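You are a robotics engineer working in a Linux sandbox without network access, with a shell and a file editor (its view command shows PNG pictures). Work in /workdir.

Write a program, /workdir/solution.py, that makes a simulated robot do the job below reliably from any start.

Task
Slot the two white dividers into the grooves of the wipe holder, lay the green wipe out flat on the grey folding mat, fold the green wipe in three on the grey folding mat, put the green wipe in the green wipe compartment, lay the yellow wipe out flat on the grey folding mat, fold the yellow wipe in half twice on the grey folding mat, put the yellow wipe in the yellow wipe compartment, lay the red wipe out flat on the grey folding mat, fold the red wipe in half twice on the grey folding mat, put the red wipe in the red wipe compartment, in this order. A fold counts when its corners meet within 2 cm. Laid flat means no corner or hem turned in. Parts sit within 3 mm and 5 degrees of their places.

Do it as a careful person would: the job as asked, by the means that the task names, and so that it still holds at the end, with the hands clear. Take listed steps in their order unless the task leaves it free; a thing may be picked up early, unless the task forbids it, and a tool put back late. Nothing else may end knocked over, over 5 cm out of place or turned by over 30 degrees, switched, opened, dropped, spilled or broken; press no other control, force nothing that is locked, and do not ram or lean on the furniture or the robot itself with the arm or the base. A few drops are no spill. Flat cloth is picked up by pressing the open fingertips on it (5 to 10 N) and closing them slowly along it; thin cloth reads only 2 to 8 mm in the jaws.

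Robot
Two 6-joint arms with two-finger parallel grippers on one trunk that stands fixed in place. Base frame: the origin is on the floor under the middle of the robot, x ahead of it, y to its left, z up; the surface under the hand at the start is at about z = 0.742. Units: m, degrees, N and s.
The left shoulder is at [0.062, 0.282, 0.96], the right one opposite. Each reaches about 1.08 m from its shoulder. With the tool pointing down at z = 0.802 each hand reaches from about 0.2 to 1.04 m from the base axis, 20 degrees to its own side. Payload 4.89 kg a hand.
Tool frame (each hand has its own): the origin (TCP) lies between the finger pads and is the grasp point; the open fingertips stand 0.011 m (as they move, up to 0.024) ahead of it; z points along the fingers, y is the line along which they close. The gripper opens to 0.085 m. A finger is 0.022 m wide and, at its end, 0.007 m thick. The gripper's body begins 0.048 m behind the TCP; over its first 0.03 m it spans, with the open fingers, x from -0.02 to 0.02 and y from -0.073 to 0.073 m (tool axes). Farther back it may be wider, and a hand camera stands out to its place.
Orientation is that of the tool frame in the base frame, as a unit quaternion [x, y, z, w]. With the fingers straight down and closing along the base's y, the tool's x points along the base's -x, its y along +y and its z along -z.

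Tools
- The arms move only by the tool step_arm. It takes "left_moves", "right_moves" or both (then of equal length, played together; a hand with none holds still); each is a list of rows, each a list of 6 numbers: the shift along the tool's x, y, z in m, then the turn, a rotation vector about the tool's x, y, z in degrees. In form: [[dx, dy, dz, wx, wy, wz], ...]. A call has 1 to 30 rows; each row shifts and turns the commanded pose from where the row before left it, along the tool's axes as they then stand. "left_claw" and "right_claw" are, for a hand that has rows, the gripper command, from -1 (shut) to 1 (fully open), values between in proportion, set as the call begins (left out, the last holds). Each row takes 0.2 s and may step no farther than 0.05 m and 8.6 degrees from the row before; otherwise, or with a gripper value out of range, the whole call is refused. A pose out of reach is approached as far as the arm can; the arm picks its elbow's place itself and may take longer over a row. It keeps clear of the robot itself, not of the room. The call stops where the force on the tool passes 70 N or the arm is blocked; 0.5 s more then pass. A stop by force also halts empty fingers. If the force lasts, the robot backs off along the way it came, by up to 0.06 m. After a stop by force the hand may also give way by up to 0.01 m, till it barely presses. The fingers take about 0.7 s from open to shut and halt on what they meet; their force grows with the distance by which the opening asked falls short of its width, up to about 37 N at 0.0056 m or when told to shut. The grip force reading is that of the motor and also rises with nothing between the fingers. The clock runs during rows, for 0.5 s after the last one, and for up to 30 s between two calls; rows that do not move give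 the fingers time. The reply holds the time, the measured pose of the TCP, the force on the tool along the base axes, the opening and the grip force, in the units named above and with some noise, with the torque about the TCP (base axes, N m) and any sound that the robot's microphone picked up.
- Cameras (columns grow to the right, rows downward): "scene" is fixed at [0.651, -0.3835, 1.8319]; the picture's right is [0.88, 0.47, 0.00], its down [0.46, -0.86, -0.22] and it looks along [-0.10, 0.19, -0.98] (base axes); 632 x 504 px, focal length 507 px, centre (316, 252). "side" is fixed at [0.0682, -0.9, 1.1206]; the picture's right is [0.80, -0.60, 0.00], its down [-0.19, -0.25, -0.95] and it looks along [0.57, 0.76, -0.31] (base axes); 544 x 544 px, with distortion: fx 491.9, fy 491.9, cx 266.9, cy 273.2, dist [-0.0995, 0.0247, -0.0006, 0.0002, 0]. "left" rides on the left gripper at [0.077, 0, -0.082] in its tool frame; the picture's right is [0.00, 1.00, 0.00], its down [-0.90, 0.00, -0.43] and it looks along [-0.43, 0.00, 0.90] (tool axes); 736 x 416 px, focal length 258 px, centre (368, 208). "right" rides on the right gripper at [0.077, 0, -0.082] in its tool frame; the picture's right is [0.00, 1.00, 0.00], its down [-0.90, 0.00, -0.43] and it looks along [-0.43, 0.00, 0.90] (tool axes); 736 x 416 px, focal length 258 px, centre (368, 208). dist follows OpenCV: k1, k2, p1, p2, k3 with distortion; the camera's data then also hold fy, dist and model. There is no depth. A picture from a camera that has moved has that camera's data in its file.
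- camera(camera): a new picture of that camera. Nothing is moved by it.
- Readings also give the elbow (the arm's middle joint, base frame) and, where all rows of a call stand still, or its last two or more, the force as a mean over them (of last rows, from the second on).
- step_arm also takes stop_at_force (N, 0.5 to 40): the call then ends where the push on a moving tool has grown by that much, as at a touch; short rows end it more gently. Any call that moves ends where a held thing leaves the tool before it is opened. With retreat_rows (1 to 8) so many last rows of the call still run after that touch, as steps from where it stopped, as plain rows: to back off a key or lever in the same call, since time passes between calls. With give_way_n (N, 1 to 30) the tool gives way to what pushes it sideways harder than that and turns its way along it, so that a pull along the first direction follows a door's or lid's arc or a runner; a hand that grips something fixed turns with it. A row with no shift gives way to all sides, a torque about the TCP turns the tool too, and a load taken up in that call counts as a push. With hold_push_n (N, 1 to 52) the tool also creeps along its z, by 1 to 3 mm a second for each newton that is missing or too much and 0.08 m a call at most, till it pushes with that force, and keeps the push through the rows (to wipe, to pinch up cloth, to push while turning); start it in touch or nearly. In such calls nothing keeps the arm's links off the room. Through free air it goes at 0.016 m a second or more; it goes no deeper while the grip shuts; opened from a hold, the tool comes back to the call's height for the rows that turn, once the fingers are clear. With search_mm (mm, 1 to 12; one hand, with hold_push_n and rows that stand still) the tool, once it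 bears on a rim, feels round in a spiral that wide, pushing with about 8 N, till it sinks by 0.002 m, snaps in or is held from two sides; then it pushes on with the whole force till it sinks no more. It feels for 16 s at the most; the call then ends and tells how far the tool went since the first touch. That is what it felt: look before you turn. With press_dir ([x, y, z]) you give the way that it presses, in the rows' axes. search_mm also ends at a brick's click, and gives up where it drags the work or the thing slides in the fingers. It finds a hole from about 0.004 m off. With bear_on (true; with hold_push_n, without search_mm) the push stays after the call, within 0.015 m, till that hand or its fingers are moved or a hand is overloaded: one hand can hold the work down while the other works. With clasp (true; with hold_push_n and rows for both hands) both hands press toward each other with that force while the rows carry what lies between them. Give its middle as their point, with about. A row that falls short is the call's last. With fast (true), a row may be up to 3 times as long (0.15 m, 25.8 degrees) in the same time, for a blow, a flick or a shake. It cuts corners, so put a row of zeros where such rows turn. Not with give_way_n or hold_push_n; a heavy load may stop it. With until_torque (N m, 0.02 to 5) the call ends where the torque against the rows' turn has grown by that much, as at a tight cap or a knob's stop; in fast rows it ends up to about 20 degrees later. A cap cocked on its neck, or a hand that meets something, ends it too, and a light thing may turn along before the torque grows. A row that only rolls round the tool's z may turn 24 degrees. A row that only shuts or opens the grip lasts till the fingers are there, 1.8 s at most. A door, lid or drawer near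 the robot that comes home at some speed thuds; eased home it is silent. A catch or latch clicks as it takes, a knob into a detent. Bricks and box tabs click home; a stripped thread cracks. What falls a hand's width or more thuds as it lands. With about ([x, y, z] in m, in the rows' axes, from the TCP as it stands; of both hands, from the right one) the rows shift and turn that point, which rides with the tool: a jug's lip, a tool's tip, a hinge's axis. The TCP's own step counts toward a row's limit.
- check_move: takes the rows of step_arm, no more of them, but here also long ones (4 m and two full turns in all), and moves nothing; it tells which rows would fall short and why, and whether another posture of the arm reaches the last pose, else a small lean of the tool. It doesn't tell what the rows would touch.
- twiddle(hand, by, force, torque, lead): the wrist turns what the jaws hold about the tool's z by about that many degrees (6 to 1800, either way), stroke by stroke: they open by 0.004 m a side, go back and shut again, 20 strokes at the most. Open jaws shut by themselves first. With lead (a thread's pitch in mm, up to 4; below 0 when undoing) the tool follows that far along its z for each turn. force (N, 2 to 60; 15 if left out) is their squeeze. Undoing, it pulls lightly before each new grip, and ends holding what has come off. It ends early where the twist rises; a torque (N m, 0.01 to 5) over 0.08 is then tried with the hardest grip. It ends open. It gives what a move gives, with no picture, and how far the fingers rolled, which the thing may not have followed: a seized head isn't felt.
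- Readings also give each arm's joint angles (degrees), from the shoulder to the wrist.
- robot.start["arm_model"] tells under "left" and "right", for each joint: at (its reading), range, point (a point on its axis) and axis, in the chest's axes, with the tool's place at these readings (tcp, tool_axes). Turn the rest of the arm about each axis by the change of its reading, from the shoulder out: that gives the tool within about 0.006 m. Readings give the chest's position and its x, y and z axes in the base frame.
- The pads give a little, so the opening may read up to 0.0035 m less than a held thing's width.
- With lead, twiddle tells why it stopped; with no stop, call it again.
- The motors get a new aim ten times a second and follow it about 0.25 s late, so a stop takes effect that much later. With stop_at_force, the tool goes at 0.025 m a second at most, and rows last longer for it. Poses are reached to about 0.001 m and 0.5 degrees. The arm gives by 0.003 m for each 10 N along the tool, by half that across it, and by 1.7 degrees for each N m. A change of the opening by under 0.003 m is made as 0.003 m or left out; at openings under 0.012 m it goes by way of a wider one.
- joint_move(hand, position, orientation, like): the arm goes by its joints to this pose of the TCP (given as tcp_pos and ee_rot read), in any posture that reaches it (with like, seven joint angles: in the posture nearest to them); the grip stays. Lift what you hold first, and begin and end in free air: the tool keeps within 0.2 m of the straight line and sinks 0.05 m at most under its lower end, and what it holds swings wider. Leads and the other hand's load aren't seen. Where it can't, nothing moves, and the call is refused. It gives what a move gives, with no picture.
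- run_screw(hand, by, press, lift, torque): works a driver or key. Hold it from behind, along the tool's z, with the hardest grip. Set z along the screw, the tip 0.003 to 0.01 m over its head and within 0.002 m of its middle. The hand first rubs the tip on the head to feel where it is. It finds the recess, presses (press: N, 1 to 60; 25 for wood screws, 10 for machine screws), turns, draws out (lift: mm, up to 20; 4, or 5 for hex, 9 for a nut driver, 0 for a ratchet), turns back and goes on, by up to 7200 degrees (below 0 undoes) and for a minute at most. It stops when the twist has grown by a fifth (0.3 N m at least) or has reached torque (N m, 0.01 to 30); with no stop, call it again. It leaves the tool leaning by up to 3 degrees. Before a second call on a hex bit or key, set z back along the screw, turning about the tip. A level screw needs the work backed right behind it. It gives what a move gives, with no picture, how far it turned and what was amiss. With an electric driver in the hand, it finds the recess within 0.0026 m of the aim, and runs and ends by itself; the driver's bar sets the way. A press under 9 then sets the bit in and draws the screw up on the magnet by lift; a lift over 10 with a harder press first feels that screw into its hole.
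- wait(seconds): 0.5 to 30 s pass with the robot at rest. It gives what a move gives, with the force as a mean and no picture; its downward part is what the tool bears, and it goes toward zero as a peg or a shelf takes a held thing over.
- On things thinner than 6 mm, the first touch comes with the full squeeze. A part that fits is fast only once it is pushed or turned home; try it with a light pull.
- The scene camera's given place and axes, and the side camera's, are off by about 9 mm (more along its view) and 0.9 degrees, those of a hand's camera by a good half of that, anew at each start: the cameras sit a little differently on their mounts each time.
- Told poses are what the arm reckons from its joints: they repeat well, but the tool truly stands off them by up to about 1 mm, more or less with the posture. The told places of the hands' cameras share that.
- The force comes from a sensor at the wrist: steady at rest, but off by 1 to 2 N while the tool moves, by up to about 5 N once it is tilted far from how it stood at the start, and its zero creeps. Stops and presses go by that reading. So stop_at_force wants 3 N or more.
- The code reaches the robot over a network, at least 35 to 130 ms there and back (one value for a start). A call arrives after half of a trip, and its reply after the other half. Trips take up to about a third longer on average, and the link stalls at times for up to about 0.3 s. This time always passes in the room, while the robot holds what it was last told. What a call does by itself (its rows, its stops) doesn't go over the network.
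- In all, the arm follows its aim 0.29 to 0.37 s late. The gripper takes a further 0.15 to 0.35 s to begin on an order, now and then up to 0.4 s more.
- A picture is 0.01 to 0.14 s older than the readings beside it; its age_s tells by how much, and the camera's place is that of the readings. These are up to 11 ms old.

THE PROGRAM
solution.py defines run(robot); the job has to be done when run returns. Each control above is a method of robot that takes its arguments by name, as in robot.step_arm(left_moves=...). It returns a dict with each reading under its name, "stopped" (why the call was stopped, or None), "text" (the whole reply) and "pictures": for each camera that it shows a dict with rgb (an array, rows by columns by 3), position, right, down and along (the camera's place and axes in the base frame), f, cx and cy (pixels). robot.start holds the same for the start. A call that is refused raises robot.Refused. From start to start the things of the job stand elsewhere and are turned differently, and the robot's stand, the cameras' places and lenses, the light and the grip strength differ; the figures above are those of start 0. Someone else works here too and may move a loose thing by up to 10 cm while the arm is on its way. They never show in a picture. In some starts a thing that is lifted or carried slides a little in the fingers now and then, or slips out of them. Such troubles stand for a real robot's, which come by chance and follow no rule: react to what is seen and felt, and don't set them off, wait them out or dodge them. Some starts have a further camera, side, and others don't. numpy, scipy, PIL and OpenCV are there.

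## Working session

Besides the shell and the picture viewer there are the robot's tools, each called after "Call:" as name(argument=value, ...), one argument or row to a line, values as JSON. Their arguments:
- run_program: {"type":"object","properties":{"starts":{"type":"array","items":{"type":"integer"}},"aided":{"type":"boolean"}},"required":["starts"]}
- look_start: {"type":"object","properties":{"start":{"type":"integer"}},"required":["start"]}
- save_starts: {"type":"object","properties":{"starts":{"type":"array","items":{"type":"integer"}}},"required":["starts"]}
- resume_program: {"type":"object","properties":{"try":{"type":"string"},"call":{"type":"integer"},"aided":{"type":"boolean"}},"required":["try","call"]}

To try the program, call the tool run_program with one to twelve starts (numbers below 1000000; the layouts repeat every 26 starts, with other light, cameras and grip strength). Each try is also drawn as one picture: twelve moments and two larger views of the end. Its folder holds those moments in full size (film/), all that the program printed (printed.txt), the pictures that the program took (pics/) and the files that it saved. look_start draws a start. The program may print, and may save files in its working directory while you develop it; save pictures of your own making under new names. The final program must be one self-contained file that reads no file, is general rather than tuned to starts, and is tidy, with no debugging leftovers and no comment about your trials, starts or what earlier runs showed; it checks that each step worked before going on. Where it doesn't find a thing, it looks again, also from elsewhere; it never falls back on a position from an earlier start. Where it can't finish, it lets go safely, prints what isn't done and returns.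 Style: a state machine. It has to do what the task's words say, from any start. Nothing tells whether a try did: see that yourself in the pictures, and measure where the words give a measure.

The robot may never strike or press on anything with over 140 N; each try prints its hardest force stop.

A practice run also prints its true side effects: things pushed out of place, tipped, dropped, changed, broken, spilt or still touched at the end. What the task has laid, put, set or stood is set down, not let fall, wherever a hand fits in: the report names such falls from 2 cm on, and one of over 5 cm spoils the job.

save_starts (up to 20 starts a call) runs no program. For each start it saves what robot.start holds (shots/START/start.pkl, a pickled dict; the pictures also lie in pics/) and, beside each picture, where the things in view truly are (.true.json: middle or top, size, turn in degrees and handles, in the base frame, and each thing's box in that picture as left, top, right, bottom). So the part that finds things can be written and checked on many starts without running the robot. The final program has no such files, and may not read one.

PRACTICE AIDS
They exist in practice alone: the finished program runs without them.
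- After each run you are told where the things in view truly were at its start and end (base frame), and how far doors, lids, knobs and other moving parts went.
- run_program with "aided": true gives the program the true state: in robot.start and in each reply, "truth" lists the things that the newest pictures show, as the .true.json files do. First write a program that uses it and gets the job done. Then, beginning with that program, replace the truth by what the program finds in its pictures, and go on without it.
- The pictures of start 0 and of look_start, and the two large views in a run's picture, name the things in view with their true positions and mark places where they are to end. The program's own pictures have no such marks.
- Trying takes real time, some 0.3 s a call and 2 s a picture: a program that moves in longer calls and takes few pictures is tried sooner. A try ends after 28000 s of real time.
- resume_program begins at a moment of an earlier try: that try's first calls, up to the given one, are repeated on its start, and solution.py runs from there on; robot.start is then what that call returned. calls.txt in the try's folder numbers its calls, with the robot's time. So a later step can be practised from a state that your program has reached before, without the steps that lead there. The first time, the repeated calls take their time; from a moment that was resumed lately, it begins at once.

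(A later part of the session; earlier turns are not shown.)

View /workdir/tmp/v.png

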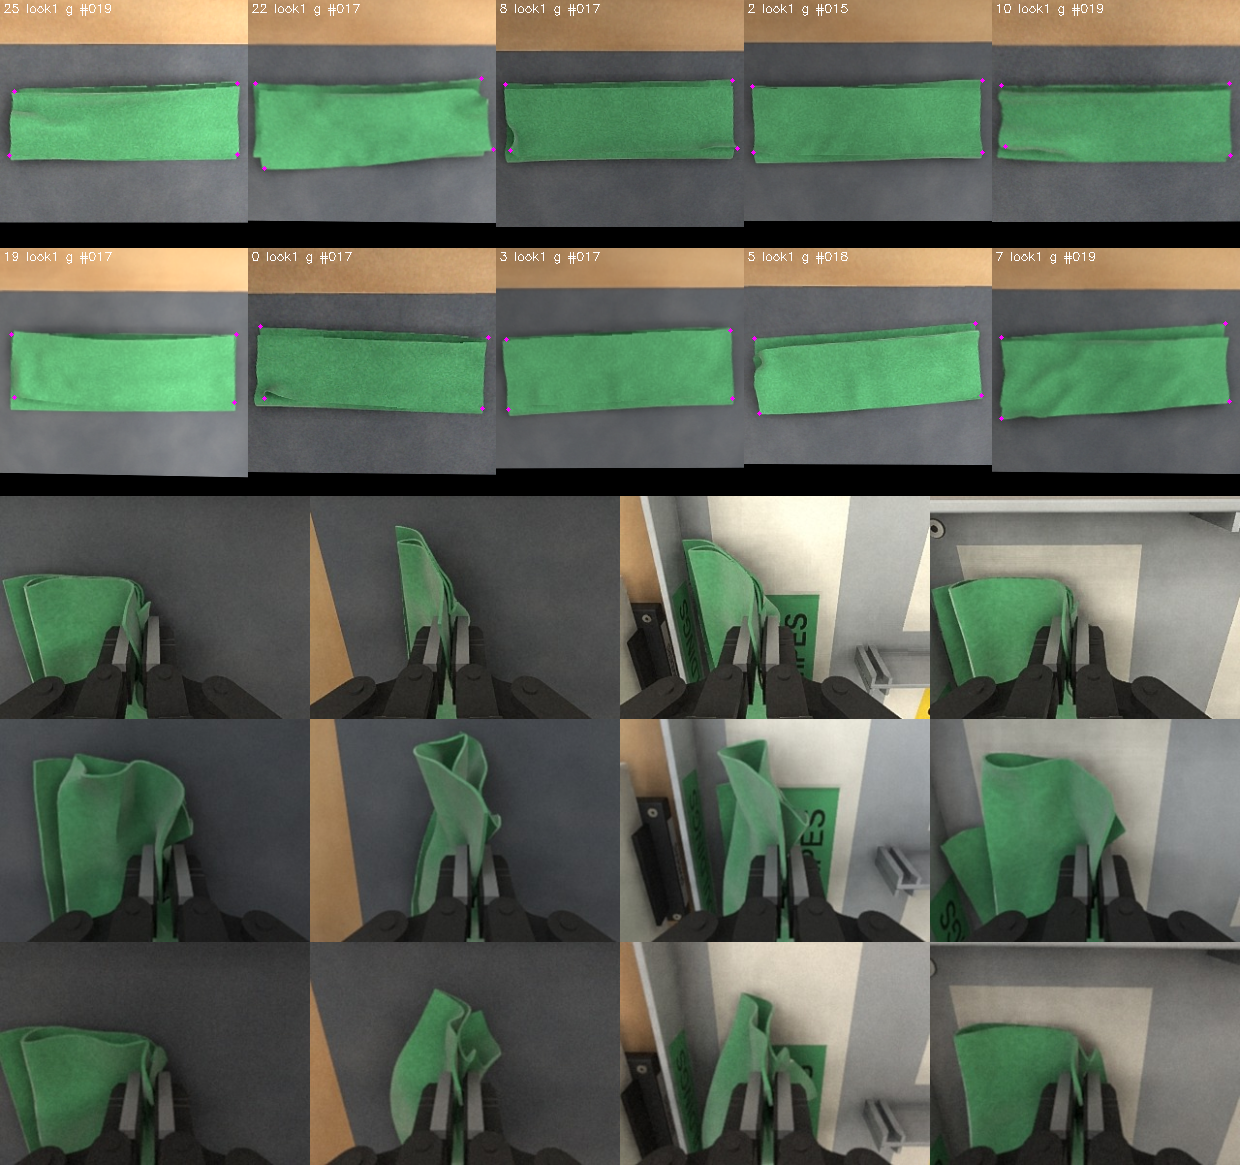

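```bash
cd /workdir; ls; ls src dev old; wc -l src/*.py; cat src/j_fold.py
```

```text
__pycache__
build.sh
dev
old
pics
runs
shots
solution.py
src
start0
tmp
dev:
b3.sh
base0.py
brief.sh
closeups.py
common.py
div.py
ds.py
e1.py
e10.py
e11.py
e12.py
e13.py
e14.py
e15.py
e16.py
e17.py
e18.py
e19.py
e2.py
e20.py
e21.py
e22.py
e23.py
e24.py
e25.py
e26.py
e27.py
e28.py
e29.py
e3.py
e30.py
e31.py
e32.py
e33.py
e34.py
e35.py
e36.py
e37.py
e38.py
e4.py
e40.py
e5.py
e6.py
e7.py
e8.py
e9.py
f1.py
f2.py
f3.py
f4.py
folds.py
full.py
guard.py
hems.py
lab0.py
lab1.py
lab2.py
last.sh
lastn.sh
load.py
mont.py
one.py
ph.py
pick.py
plan.py
r2.py
res.sh
restore.py
ridges.py
snaps.py
sq.py
st.py
stage2.py
strip.py
tents.py
tops.py
trace.py
vf.py
vg.py
vh.py
vi.py
x3.py
x_common.py
xp.py
xv.py

old:
src_v1
src_v10
src_v11
src_v12
src_v13
src_v2
src_v3
src_v4
src_v5
src_v6
src_v7
src_v8
src_v9

src:
a_head.py
b_motion.py
c_camera.py
d_survey.py
dbg.py
e_cell.py
f_dividers.py
g_shape.py
h_cloth.py
i_flat.py
j_fold.py
k_job.py
   53 src/a_head.py
  186 src/b_motion.py
  113 src/c_camera.py
  161 src/d_survey.py
   73 src/dbg.py
  128 src/e_cell.py
  164 src/f_dividers.py
  126 src/g_shape.py
  215 src/h_cloth.py
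  206 src/i_flat.py
  339 src/j_fold.py
  192 src/k_job.py
 1956 total

# ---------------------------------------------------------------- folding and putting away

# A wipe's size along the mat's x and y, as shares of its side: flat, and after each fold.
IN_THREE = ((1.0, 1.0), (1 / 3, 1.0))
IN_HALF_TWICE = ((1.0, 1.0), (1.0, 1 / 2), (1 / 2, 1 / 2))
FOLDS = {"green": IN_THREE, "yellow": IN_HALF_TWICE, "red": IN_HALF_TWICE}
TABLE_EDGE = -0.19          # along the mat's x
OVERHANG = 0.025            # by so much the end of a halved wipe sticks out, to be taken by its faces
TWO_LAYERS = 0.00215        # the jaws read more than this with two flat layers between them
RIDGE_INSET = 0.015         # a fold is pinched up this far from its ends


@dataclass(frozen=True)
class Tolerance:
    """By how much a folded wipe may be too small, too large, blunt at a corner, and short in its top layer."""
    small: float
    large: float
    blunt: float
    setback: float


OVERHANGING = Tolerance(0.024, 0.012, 0.0095, 0.017)
ON_MAT = Tolerance(0.014, 0.0155, 0.0095, 0.016)
STOWED = Tolerance(0.020, 0.013, 0.012, 0.018)


def top_layer_setback(view, z, shape, corners, k):
    """How far from the corner k of the outline the top layer ends, which shows as a sharp line of shade."""
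    cell, size, margin = 0.0005, 120, 10
    sides = np.array([unit(corners[(k + way) % 4] - corners[k]) for way in (1, -1)])
    grid = corners[k] + cell * np.dstack(np.meshgrid(range(size), range(size))) @ sides
    shade = np.log(view.sample(view.rgb, lifted(grid, z)).sum(axis=-1) + 10)
    outline = (shape.points - corners[k]) @ np.linalg.inv(sides) / cell + margin
    inside = 1.0 - grown(~filled(outline, (size + 2 * margin,) * 2), 7)[margin:-margin, margin:-margin]
    fine, coarse = (ndimage.gaussian_filter(shade * inside, sigma) / (ndimage.gaussian_filter(inside, sigma) + 1e-6)
                    for sigma in (1.2, 5.0))
    lines, (run, start) = (fine - coarse) * inside, np.meshgrid(np.arange(64), np.arange(90))
    slanted = [np.array([start + slope * run, run + 8]) for slope in np.arange(-1.2, 0.31, 0.05)]
    setbacks = []
    for images in ((lines, inside), (lines.T, inside.T)):
        total, count = (np.array([ndimage.map_coordinates(image, line, order=1).sum(axis=1) for line in slanted]) for image in images)
        strength = (np.abs(total) / np.sqrt(64 * np.maximum(count, 32))).max(axis=0)
        peaks = (strength > max(0.035, 0.5 * strength.max())) & (strength == ndimage.maximum_filter1d(strength, 9))
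        setbacks.append(cell * np.flatnonzero(peaks).max(initial=0))
    return float(np.hypot(*setbacks))


def place_between(near, far, share):
    """Where that share of a flat wipe's side lies; the far hem, which the hands held last, stays a little gathered."""
    return near + (0.5 * (FRINGE + share * WIPE_SIDE) + 0.5 * share * (dist(near, far) + 2 * FRINGE)) * unit(far - near)


def slanted_pose(point, z, inward, opening, turn, lean=45.0):
    """Slanted jaws, one above the other, with the lower pad's end at the point and this high above the mat."""
    angle = np.radians(lean)
    tip = at(point, MAT_Z + z) + max(opening, 0.004) / 2 * at(np.cos(angle) * inward, np.sin(angle))
    pose = Pose.with_tip(tip, wrap(heading(inward) + turn), lean * inward)
    return pose.shifted(tip_shortfall(opening) * pose.axes[:, 2])


class Folder:
    """Folds a wipe that lies flat on the mat and puts it in its compartment.
    A fold is made by pinching up its line with both hands and laying it down to one side."""

    def __init__(self, cell, cloth, colour):
        self.cell, self.arms, self.cloth, self.colour = cell, cell.arms, cloth, colour
        self.compartment = Frame(cell.holder.place(LABELS[colour]), cell.holder.turn)
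        self.in_three = FOLDS[colour] is IN_THREE
        self.side = self.length = WIPE_SIDE
        self.crest = float(np.clip(cell.mat.origin[0] - cell.mat.origin[1] - 0.41, 0.035, 0.12))     # the mat's y of the first fold in half
        self.attempts = 0
        self.misses = 0         # of the overhanging corner
        self.curled_up = False  # it stood too high for the fingers at the last miss
        self.inset = 0.0        # how far from that corner the right hand holds the hems

    def is_true(self, sheet, view, z, folds, frame, tolerance):
        """Whether the wipe looks as it should after so many folds. The frame has its own corners at the far right."""
        corners = sheet.in_frame(frame)
        excess = sheet.size_in(frame) - self.side * np.array(FOLDS[self.colour][folds])[:, None]
        blunt = max(-sheet.shape.depth(corner) for corner in (corners[1:3] if self.cell.keeper else corners))
        setback = max(top_layer_setback(view, z, sheet.shape, corners, k) for k in (range(4) if self.in_three else [1]))
        setback -= 0.005 if self.in_three else 0.0      # the bulge of the fold that a hem is laid against
        log('SIZE', folds, (1000 * excess).round().tolist(), 'blunt %.0f setback %.0f' % (1000 * blunt, 1000 * setback), 'dent', (1000 * sheet.dents).round())  #DBG
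        worst = max(-excess.min() / tolerance.small, excess.max() / tolerance.large, sheet.dents.max() / tolerance.blunt,
                    blunt / tolerance.blunt, setback / tolerance.setback)
        return worst < np.interp(self.attempts, (3, 8), (1.0, 1.25))

    def measure(self, folds):
        """The folded wipe's outline, seen from straight above the last fold, which stands up."""
        if self.in_three:
            target, height, yaw = (0.10, 0.0), 0.36, 0.0
        elif folds == 1:
            target, height, yaw = (-0.08, self.crest - 0.07), 0.30, 90.0
        else:
            target, height, yaw = (-0.02, self.crest - 0.07), 0.24, -90.0
        mat, z = self.cell.mat, MAT_Z + 2 * folds * PLY
        view = self.cell.look_at("right", mat.place(target), height, mat.turn + yaw)
        shape, whole = wipe_shape(view, self.colour, self.cell.holder, mat.origin, z=z)
        dbg_fold(self.cell, self.colour, f'look{folds}')  #DBG
        if not whole:
            raise StepFailed("the folded wipe is not in view")
        sheet, tolerance = Sheet(shape), OVERHANGING if self.cell.keeper else ON_MAT
        log('OUT', (1000 * mat.local(sheet.in_frame(mat))).round().astype(int).tolist())  #DBG
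        if not (sheet.is_square_to(mat) and self.is_true(sheet, view, z, folds, mat, tolerance)):
            raise StepFailed("the fold is not true")
        return sheet

    def fold(self, sheet):
        """Makes the first fold of a flat wipe."""
        self.side, self.length = sheet.sides.mean(), sheet.size_in(self.cell.mat)[0].mean()
        self.attempts, self.misses, self.curled_up = self.attempts + 1, 0, False
        if self.in_three:
            self.fold_in_three(sheet)
        else:
            self.fold_in_half(sheet)

    def fold_in_three(self, sheet):
        """The line a third in from the near hem goes onto the far hem; the near third trails and lies on top."""
        near_right, far_right, far_left, near_left = sheet.in_frame(self.cell.mat)
        way = unit(far_left + far_right - near_left - near_right)
        sides = {"left": (near_left, far_left), "right": (near_right, far_right)}
        grips = {h: Ridge(place_between(near, far, 0.3125) - SIDE[h] * 0.015 * perp(way), heading(way) - 90 * SIDE[h])
                 for h, (near, far) in sides.items()}
        self.cloth.pinch(grips, self.colour, sheet.shape)

        def path(lean):
            return self.swing(way, (0.03, 0.045, 0.0), (0.075, 0.088, 0.0), (0.10, 0.086, 0.2 * lean),
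                              (0.135, 0.045, 0.67 * lean), (0.5625 * self.side + P['gfar'], 0.009, lean))

        lean = next((lean for lean in range(45, 0, -5)
                     if all(self.arms.spare_reach(h, poses[-1]) > 0.04 for h, poses in path(lean).items())), 0)
        log('lean', lean)  #DBG
        self.cloth.carry(path(lean), step=0.018, ease=2)
        self.slip_off({h: way for h in HANDS})
        dbg_now(self.cell, self.colour, 'turned')  #DBG
        if lean < 35:
            self.pat_down({h: far - SIDE[h] * 0.015 * perp(way) for h, (_, far) in sides.items()}, way)

    def fold_in_half(self, sheet):
        """The halved wipe is drawn leftward onto the mat, with its near end over the table's edge.
        The left hand keeps hold of that end."""
        arms, mat = self.arms, self.cell.mat
        near_right, far_right, far_left, near_left = sheet.in_frame(mat)
        near, far = (near_right + near_left) / 2, (far_right + far_left) / 2
        ahead, leftward = unit(far - near), toward(mat.turn + 90)
        self.cloth.pinch({"left": Ridge(near + RIDGE_INSET * ahead, heading(ahead)),
                          "right": Ridge(far - RIDGE_INSET * ahead, heading(ahead))}, self.colour, sheet.shape)
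        end = TABLE_EDGE - OVERHANG + RIDGE_INSET
        along = {"left": end, "right": end + dist(arms.aim["left"].tip, arms.aim["right"].tip)}

        def paths(*places):
            """A place is a distance short of the goal, a height and a lean backward."""
            return {h: [Pose.with_tip(at(mat.place((along[h] + 0.3 * short, self.crest - short)), MAT_Z + z), mat.turn, -lean * leftward)
                        for short, z, lean in places] for h in HANDS}

        lean = next((lean for lean in range(45, 0, -5)
                     if all(arms.spare_reach(h, p[0]) > 0.02 for h, p in paths((0.0, 0.008, lean)).items())), 0)
        log('lean', lean)  #DBG
        run = min(self.crest + 0.145, 0.22)
        hung = paths((run, 0.142, 0.0))
        self.cloth.carry({h: [arms.aim[h].raised(0.142)] + hung[h] for h in HANDS}, step=0.035, ease=3)
        dbg_hang(self.cloth, 'left', 'hung')  #DBG
        self.cloth.carry(paths((run - 0.01, 0.130, 0.0), (0.14, 0.118, 0.0), (0.095, 0.104, 0.1 * lean), (0.04, 0.06, 0.6 * lean), (0.0, 0.008, lean)),
                         step=0.018, ease=2)
        self.slip_off({"right": leftward})
        self.cell.keeper = "left"

    def take_corner(self, sheet):
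        """The right hand gets one finger under the hems' corner that overhangs the table, swings it up and shuts on it.
        Tells whether it holds both layers; if not, it has let go again."""
        arms, mat = self.arms, self.cell.mat
        near, far = sheet.in_frame(mat)[:2]
        inward = unit(far - near)
        on_table = (mat.local(far)[0] - TABLE_EDGE) / (inward @ toward(mat.turn))
        overhang = self.length - on_table
        log('OVER', round(1000 * overhang), round(1000 * (TABLE_EDGE - mat.local(near)[0])), round(1000 * self.length), round(1000 * self.side))  #DBG
        if not 0.01 < overhang < 0.04:
            raise StepFailed("the wipe does not overhang the table as it should")
        brink = far - on_table * inward + 0.018 * perp(inward)

        def pose(out, z, opening=FULL_OPENING):
            return slanted_pose(brink - out * inward, z, inward, opening, 90)

        self.cloth.approach({"right": pose(overhang + 0.008, -0.012)}, FULL_OPENING, self.colour, sheet.shape)
        arms.move({"right": pose(0.005, -0.044)}, step=0.014, rest=1)
        swing = [pose(max(out * overhang, 0.005), max(z * overhang, -0.044)) for out, z in ((0.1, -1.35), (0.38, -0.6), (0.25, 0.08))]
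        top = (0.25 * overhang - 0.005, 0.004 if self.curled_up else 0.014)
        arms.move({"right": swing + [pose(*top)]}, step=0.009)
        if P['snaps']: snap(self.cell.robot, 'right')  #DBG
        for opening in (0.05, 0.024):
            arms.move({"right": pose(*top, opening)}, opening=opening, rest=2)
        if P['snaps']: snap(self.cell.robot, 'right')  #DBG
        arms.grip(["right"], 0.0, rest=1)
        if P['snaps']: snap(self.cell.robot, 'right')  #DBG
        log('PINCH', 'face', arms.opening('right'), arms.opening('left'))  #DBG
        dbg_now(self.cell, self.colour, 'pinched')  #DBG
        self.inset = overhang - 0.005
        if arms.opening("right") > TWO_LAYERS:
            return True
        self.misses += 1
        self.curled_up = arms.opening("right") < HELD and not self.curled_up
        arms.move({"right": pose(*top, 0.04)}, opening=0.04, rest=2)
        arms.move({"right": [pose(overhang + 0.008, 0.0, 0.04), pose(overhang + 0.02, 0.06, 0.04)]}, step=0.012)
        if self.misses > 2:
            raise StepFailed("the fingers did not catch the corner")
        return False

    def fold_in_half_again(self, sheet):
        """Both hands turn the near end over onto the far one: the left holds it by the first fold, the right by the hems."""
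        arms = self.arms
        near_right, far_right, far_left, near_left = sheet.in_frame(self.cell.mat)
        way = unit(far_left + far_right - near_left - near_right)
        starts = {h: arms.aim[h].tip[:2] for h in HANDS}
        goals = {h: starts[h] + ((far - starts[h]) @ way - inset) * way - 0.003 * perp(way)
                 for h, far, inset in (("left", far_left, RIDGE_INSET + 0.003), ("right", far_right, self.inset))}

        def tip(hand, share, z):
            return at(starts[hand] + share * (goals[hand] - starts[hand]), MAT_Z + z)

        def hems(share, z, lean):
            return Pose.with_tip(tip("right", share, z), heading(way) + 90, lean * way)

        def fold(share, z, roll, back, lean):
            return Pose.with_tip(tip("left", share, z), heading(way) + roll, -back * way - lean * perp(way))

        lean = next((lean for lean in range(45, 0, -5) if arms.spare_reach("right", hems(1.1, 0.02, -lean)) > 0.02), 0)
        roll = next((roll for roll in range(180, 120, -2) if arms.spare_reach("left", fold(1.0, 0.011, roll, 0.0, 55.0)) > 0.015), 120)
        log('lean', lean, 'roll', roll)  #DBG
        arc = ((0.15, 0.055), (0.33, 0.095), (0.5, 0.105), (0.71, 0.085), (0.89, 0.04), (1.0, 0.011))
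        leans = (30.0, 10.0, 0.0, -0.25 * lean, -0.67 * lean, -lean)
        turns = ((28.0, 20.0, 42.0), (58.0, 18.0, 56.0), (88.0, 8.0, 64.0), (115.0, 0.0, 64.0), (0.9 * roll, 0.0, 60.0), (roll, 0.0, 55.0))
        self.cloth.carry({"right": [hems(*place, lean) for place, lean in zip(arc, leans)],
                          "left": [fold(*place, *turn) for place, turn in zip(arc, turns)]}, step=0.018, ease=2)
        dbg_now(self.cell, self.colour, 'placed')  #DBG
        if P['snaps']: snap(self.cell.robot, 'right', None); snap(self.cell.robot, 'left', None)  #DBG
        self.cell.keeper = None
        self.slip_off({"right": way, "left": perp(way)})

    def swing(self, way, *places):
        """Paths for both hands; a place is a distance along `way`, a height and a lean backward."""
        return {h: [Pose.with_tip(at(here.tip[:2] + along * way, MAT_Z + z), here.yaw, np.asarray(here.lean) - lean * way)
                    for along, z, lean in places] for h, here in self.arms.aim.items()}

    def slip_off(self, ways):
        """Opens the leaning jaws and draws them off over the edge that they held."""
        arms = self.arms
        arms.move({h: arms.aim[h].raised(0.005) for h in ways}, opening=0.016, rest=1)
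        arms.move({h: [arms.within_reach(h, arms.aim[h].shifted(at(ahead * way, up))) for ahead, up in ((0.025, 0.012), (0.035, 0.06))]
                   for h, way in ways.items()}, step=0.015)

    def pat_down(self, ends, way):
        """The shut fingers come from behind, tip over the ends of a fold that stands up and press them."""
        arms = self.arms

        def poses(*places):
            return {h: [arms.within_reach(h, Pose.with_tip(at(end - back * way, MAT_Z + 3 * PLY + up), arms.aim[h].yaw))
                        for back, up in places] for h, end in ends.items()}

        arms.move(poses((0.040, 0.05), (0.036, 0.020)), opening=0.0, step=0.025)
        arms.move(poses((0.022, 0.014), (0.014, 0.008), (0.009, 0.002)), step=0.009, rest=1)
        arms.move(poses((0.009, 0.05)), step=0.025)

    def stow(self, sheet):
        if self.in_three:
            self.stow_strip(sheet)
        else:
            self.stow_square(sheet)

    def inside(self, yaw, *places):
        """Poses with the fingertips at places in the compartment's frame."""
        return [Pose.with_tip(at(self.compartment.place((x, y)), z), self.compartment.turn + yaw) for x, y, z in places]

    def stow_strip(self, sheet):
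        """The right hand takes the strip by its lower fold, near its right end, and tows it over the wall into its compartment."""
        arms, bite, lead = self.arms, P['gbite'], P['lead']
        near_right, far_right, far_left, near_left = sheet.in_frame(self.cell.mat)
        along = unit(near_left - near_right)
        grip = Grip(near_right + lead * along, -perp(along), heading(along), 3, bite=bite, tug=P['gtug'])
        self.cloth.pinch({"right": self.cloth.fitted("right", grip) or grip}, self.colour, sheet.shape)
        dbg_now(self.cell, self.colour, 'pinched')  #DBG
        aside = -np.clip(self.compartment.local((near_left + far_left) / 2)[0], -0.04, 0.04)      # steering wide brings the tail into line
        x, y = bite - 0.05, lead - 0.14
        if P['snaps']: snap(self.cell.robot, 'right')  #DBG
        self.cloth.carry({"right": [arms.aim["right"].raised(0.075)]}, step=0.025, ease=2)
        dbg_now(self.cell, self.colour, 'pinched up')  #DBG
        if P['snaps']: snap(self.cell.robot, 'right')  #DBG
        self.cloth.carry({"right": self.inside(90.0, (x + 0.8 * aside, y + 0.31, RIM_Z + 0.07), (x + 0.5 * aside, y + 0.12, RIM_Z + 0.06),
                                               (x + P['gside'], y + 0.045, FLOOR_Z + 0.055))}, step=0.025, ease=2)
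        if P['snaps']: snap(self.cell.robot, 'right')  #DBG
        self.cloth.carry({"right": self.inside(90.0, (x, y, FLOOR_Z + 0.008))}, step=0.018)
        dbg_now(self.cell, self.colour, 'laid')  #DBG
        if P['snaps']: snap(self.cell.robot, 'right')  #DBG
        arms.grip(["right"], 0.03)
        arms.move({"right": self.inside(90.0, (x, y, FLOOR_Z + 0.035), (x, y, FLOOR_Z + 0.08))}, step=0.014)

    def stow_square(self, sheet):
        """The right hand takes the square by its last fold, hangs it outside the compartment and draws it in over the wall."""
        arms, bite = self.arms, 0.045
        near_right, far_right, far_left, near_left = sheet.in_frame(self.cell.mat)
        nose = (near_right + near_left) / 2
        inward = unit(sheet.middle - nose)
        grip = Grip(nose, inward, heading(inward) - 90, 4, bite=bite, tug=0.006)
        self.cloth.pinch({"right": self.cloth.fitted("right", grip) or grip}, self.colour, sheet.shape)
        dbg_now(self.cell, self.colour, 'pinched')  #DBG
        if P['snaps']: snap(self.cell.robot, 'right')  #DBG
        here, yaw = arms.aim["right"], 90.0

        def places(*places):
            return self.inside(yaw, *[(x, 0.0, z) for x, z in places])

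        lifted = [Pose.with_tip(at(here.tip[:2] + 0.02 * inward, MAT_Z + 0.06), here.yaw, 0.4 * np.asarray(here.lean)),
                  Pose.with_tip(at(here.tip[:2] + 0.06 * inward, RIM_Z + 0.16), here.yaw)]
        self.cloth.carry({"right": lifted + places((-0.13, RIM_Z + 0.16))}, step=0.035, ease=3)
        dbg_hang(self.cloth, 'right', 'high %.4f' % self.arms.opening('right'))  #DBG
        if P['snaps']: snap(self.cell.robot, 'right', None)  #DBG
        self.cloth.carry({"right": places((-0.13, RIM_Z + 0.09), (-0.06, RIM_Z + 0.08), (0.04 - bite, RIM_Z + 0.035),
                                          (0.063 - bite, FLOOR_Z + 0.008))}, step=0.022, ease=2)
        if P['snaps']: snap(self.cell.robot, 'right')  #DBG
        dbg_now(self.cell, self.colour, 'laid')  #DBG
        arms.grip(["right"], 0.03)
        arms.move({"right": places((0.063 - bite, FLOOR_Z + 0.035), (0.063 - bite, FLOOR_Z + 0.08))}, step=0.014)

    def is_stowed(self):
        """Whether the wipe lies folded within the walls of its compartment."""
        place, z = Frame(self.compartment.origin, self.compartment.turn + 180), FLOOR_Z + 0.005
        view = self.cell.look_at("right", place.origin, 0.33 if self.in_three else 0.28)
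        dbg_fold(self.cell, self.colour, 'STOWED')  #DBG
        shape, whole = wipe_shape(view, self.colour, self.cell.holder, place.origin, 0.25, z)
        if not whole:
            return False
        beyond = (np.abs(place.local(shape.points)) - COMPARTMENT_HALF[self.colour]).max()
        log('BEYOND', round(1000 * beyond), (1000 * place.local(shape.middle)).round())  #DBG
        return self.is_true(Sheet(shape), view, z, -1, place, STOWED) and beyond < 0.006

    def top_corner(self, stowed):
        """The way from the folded wipe's middle to a free corner of its top layer."""
        return toward(self.cell.mat.turn + (135 if stowed or self.in_three else -45))
```

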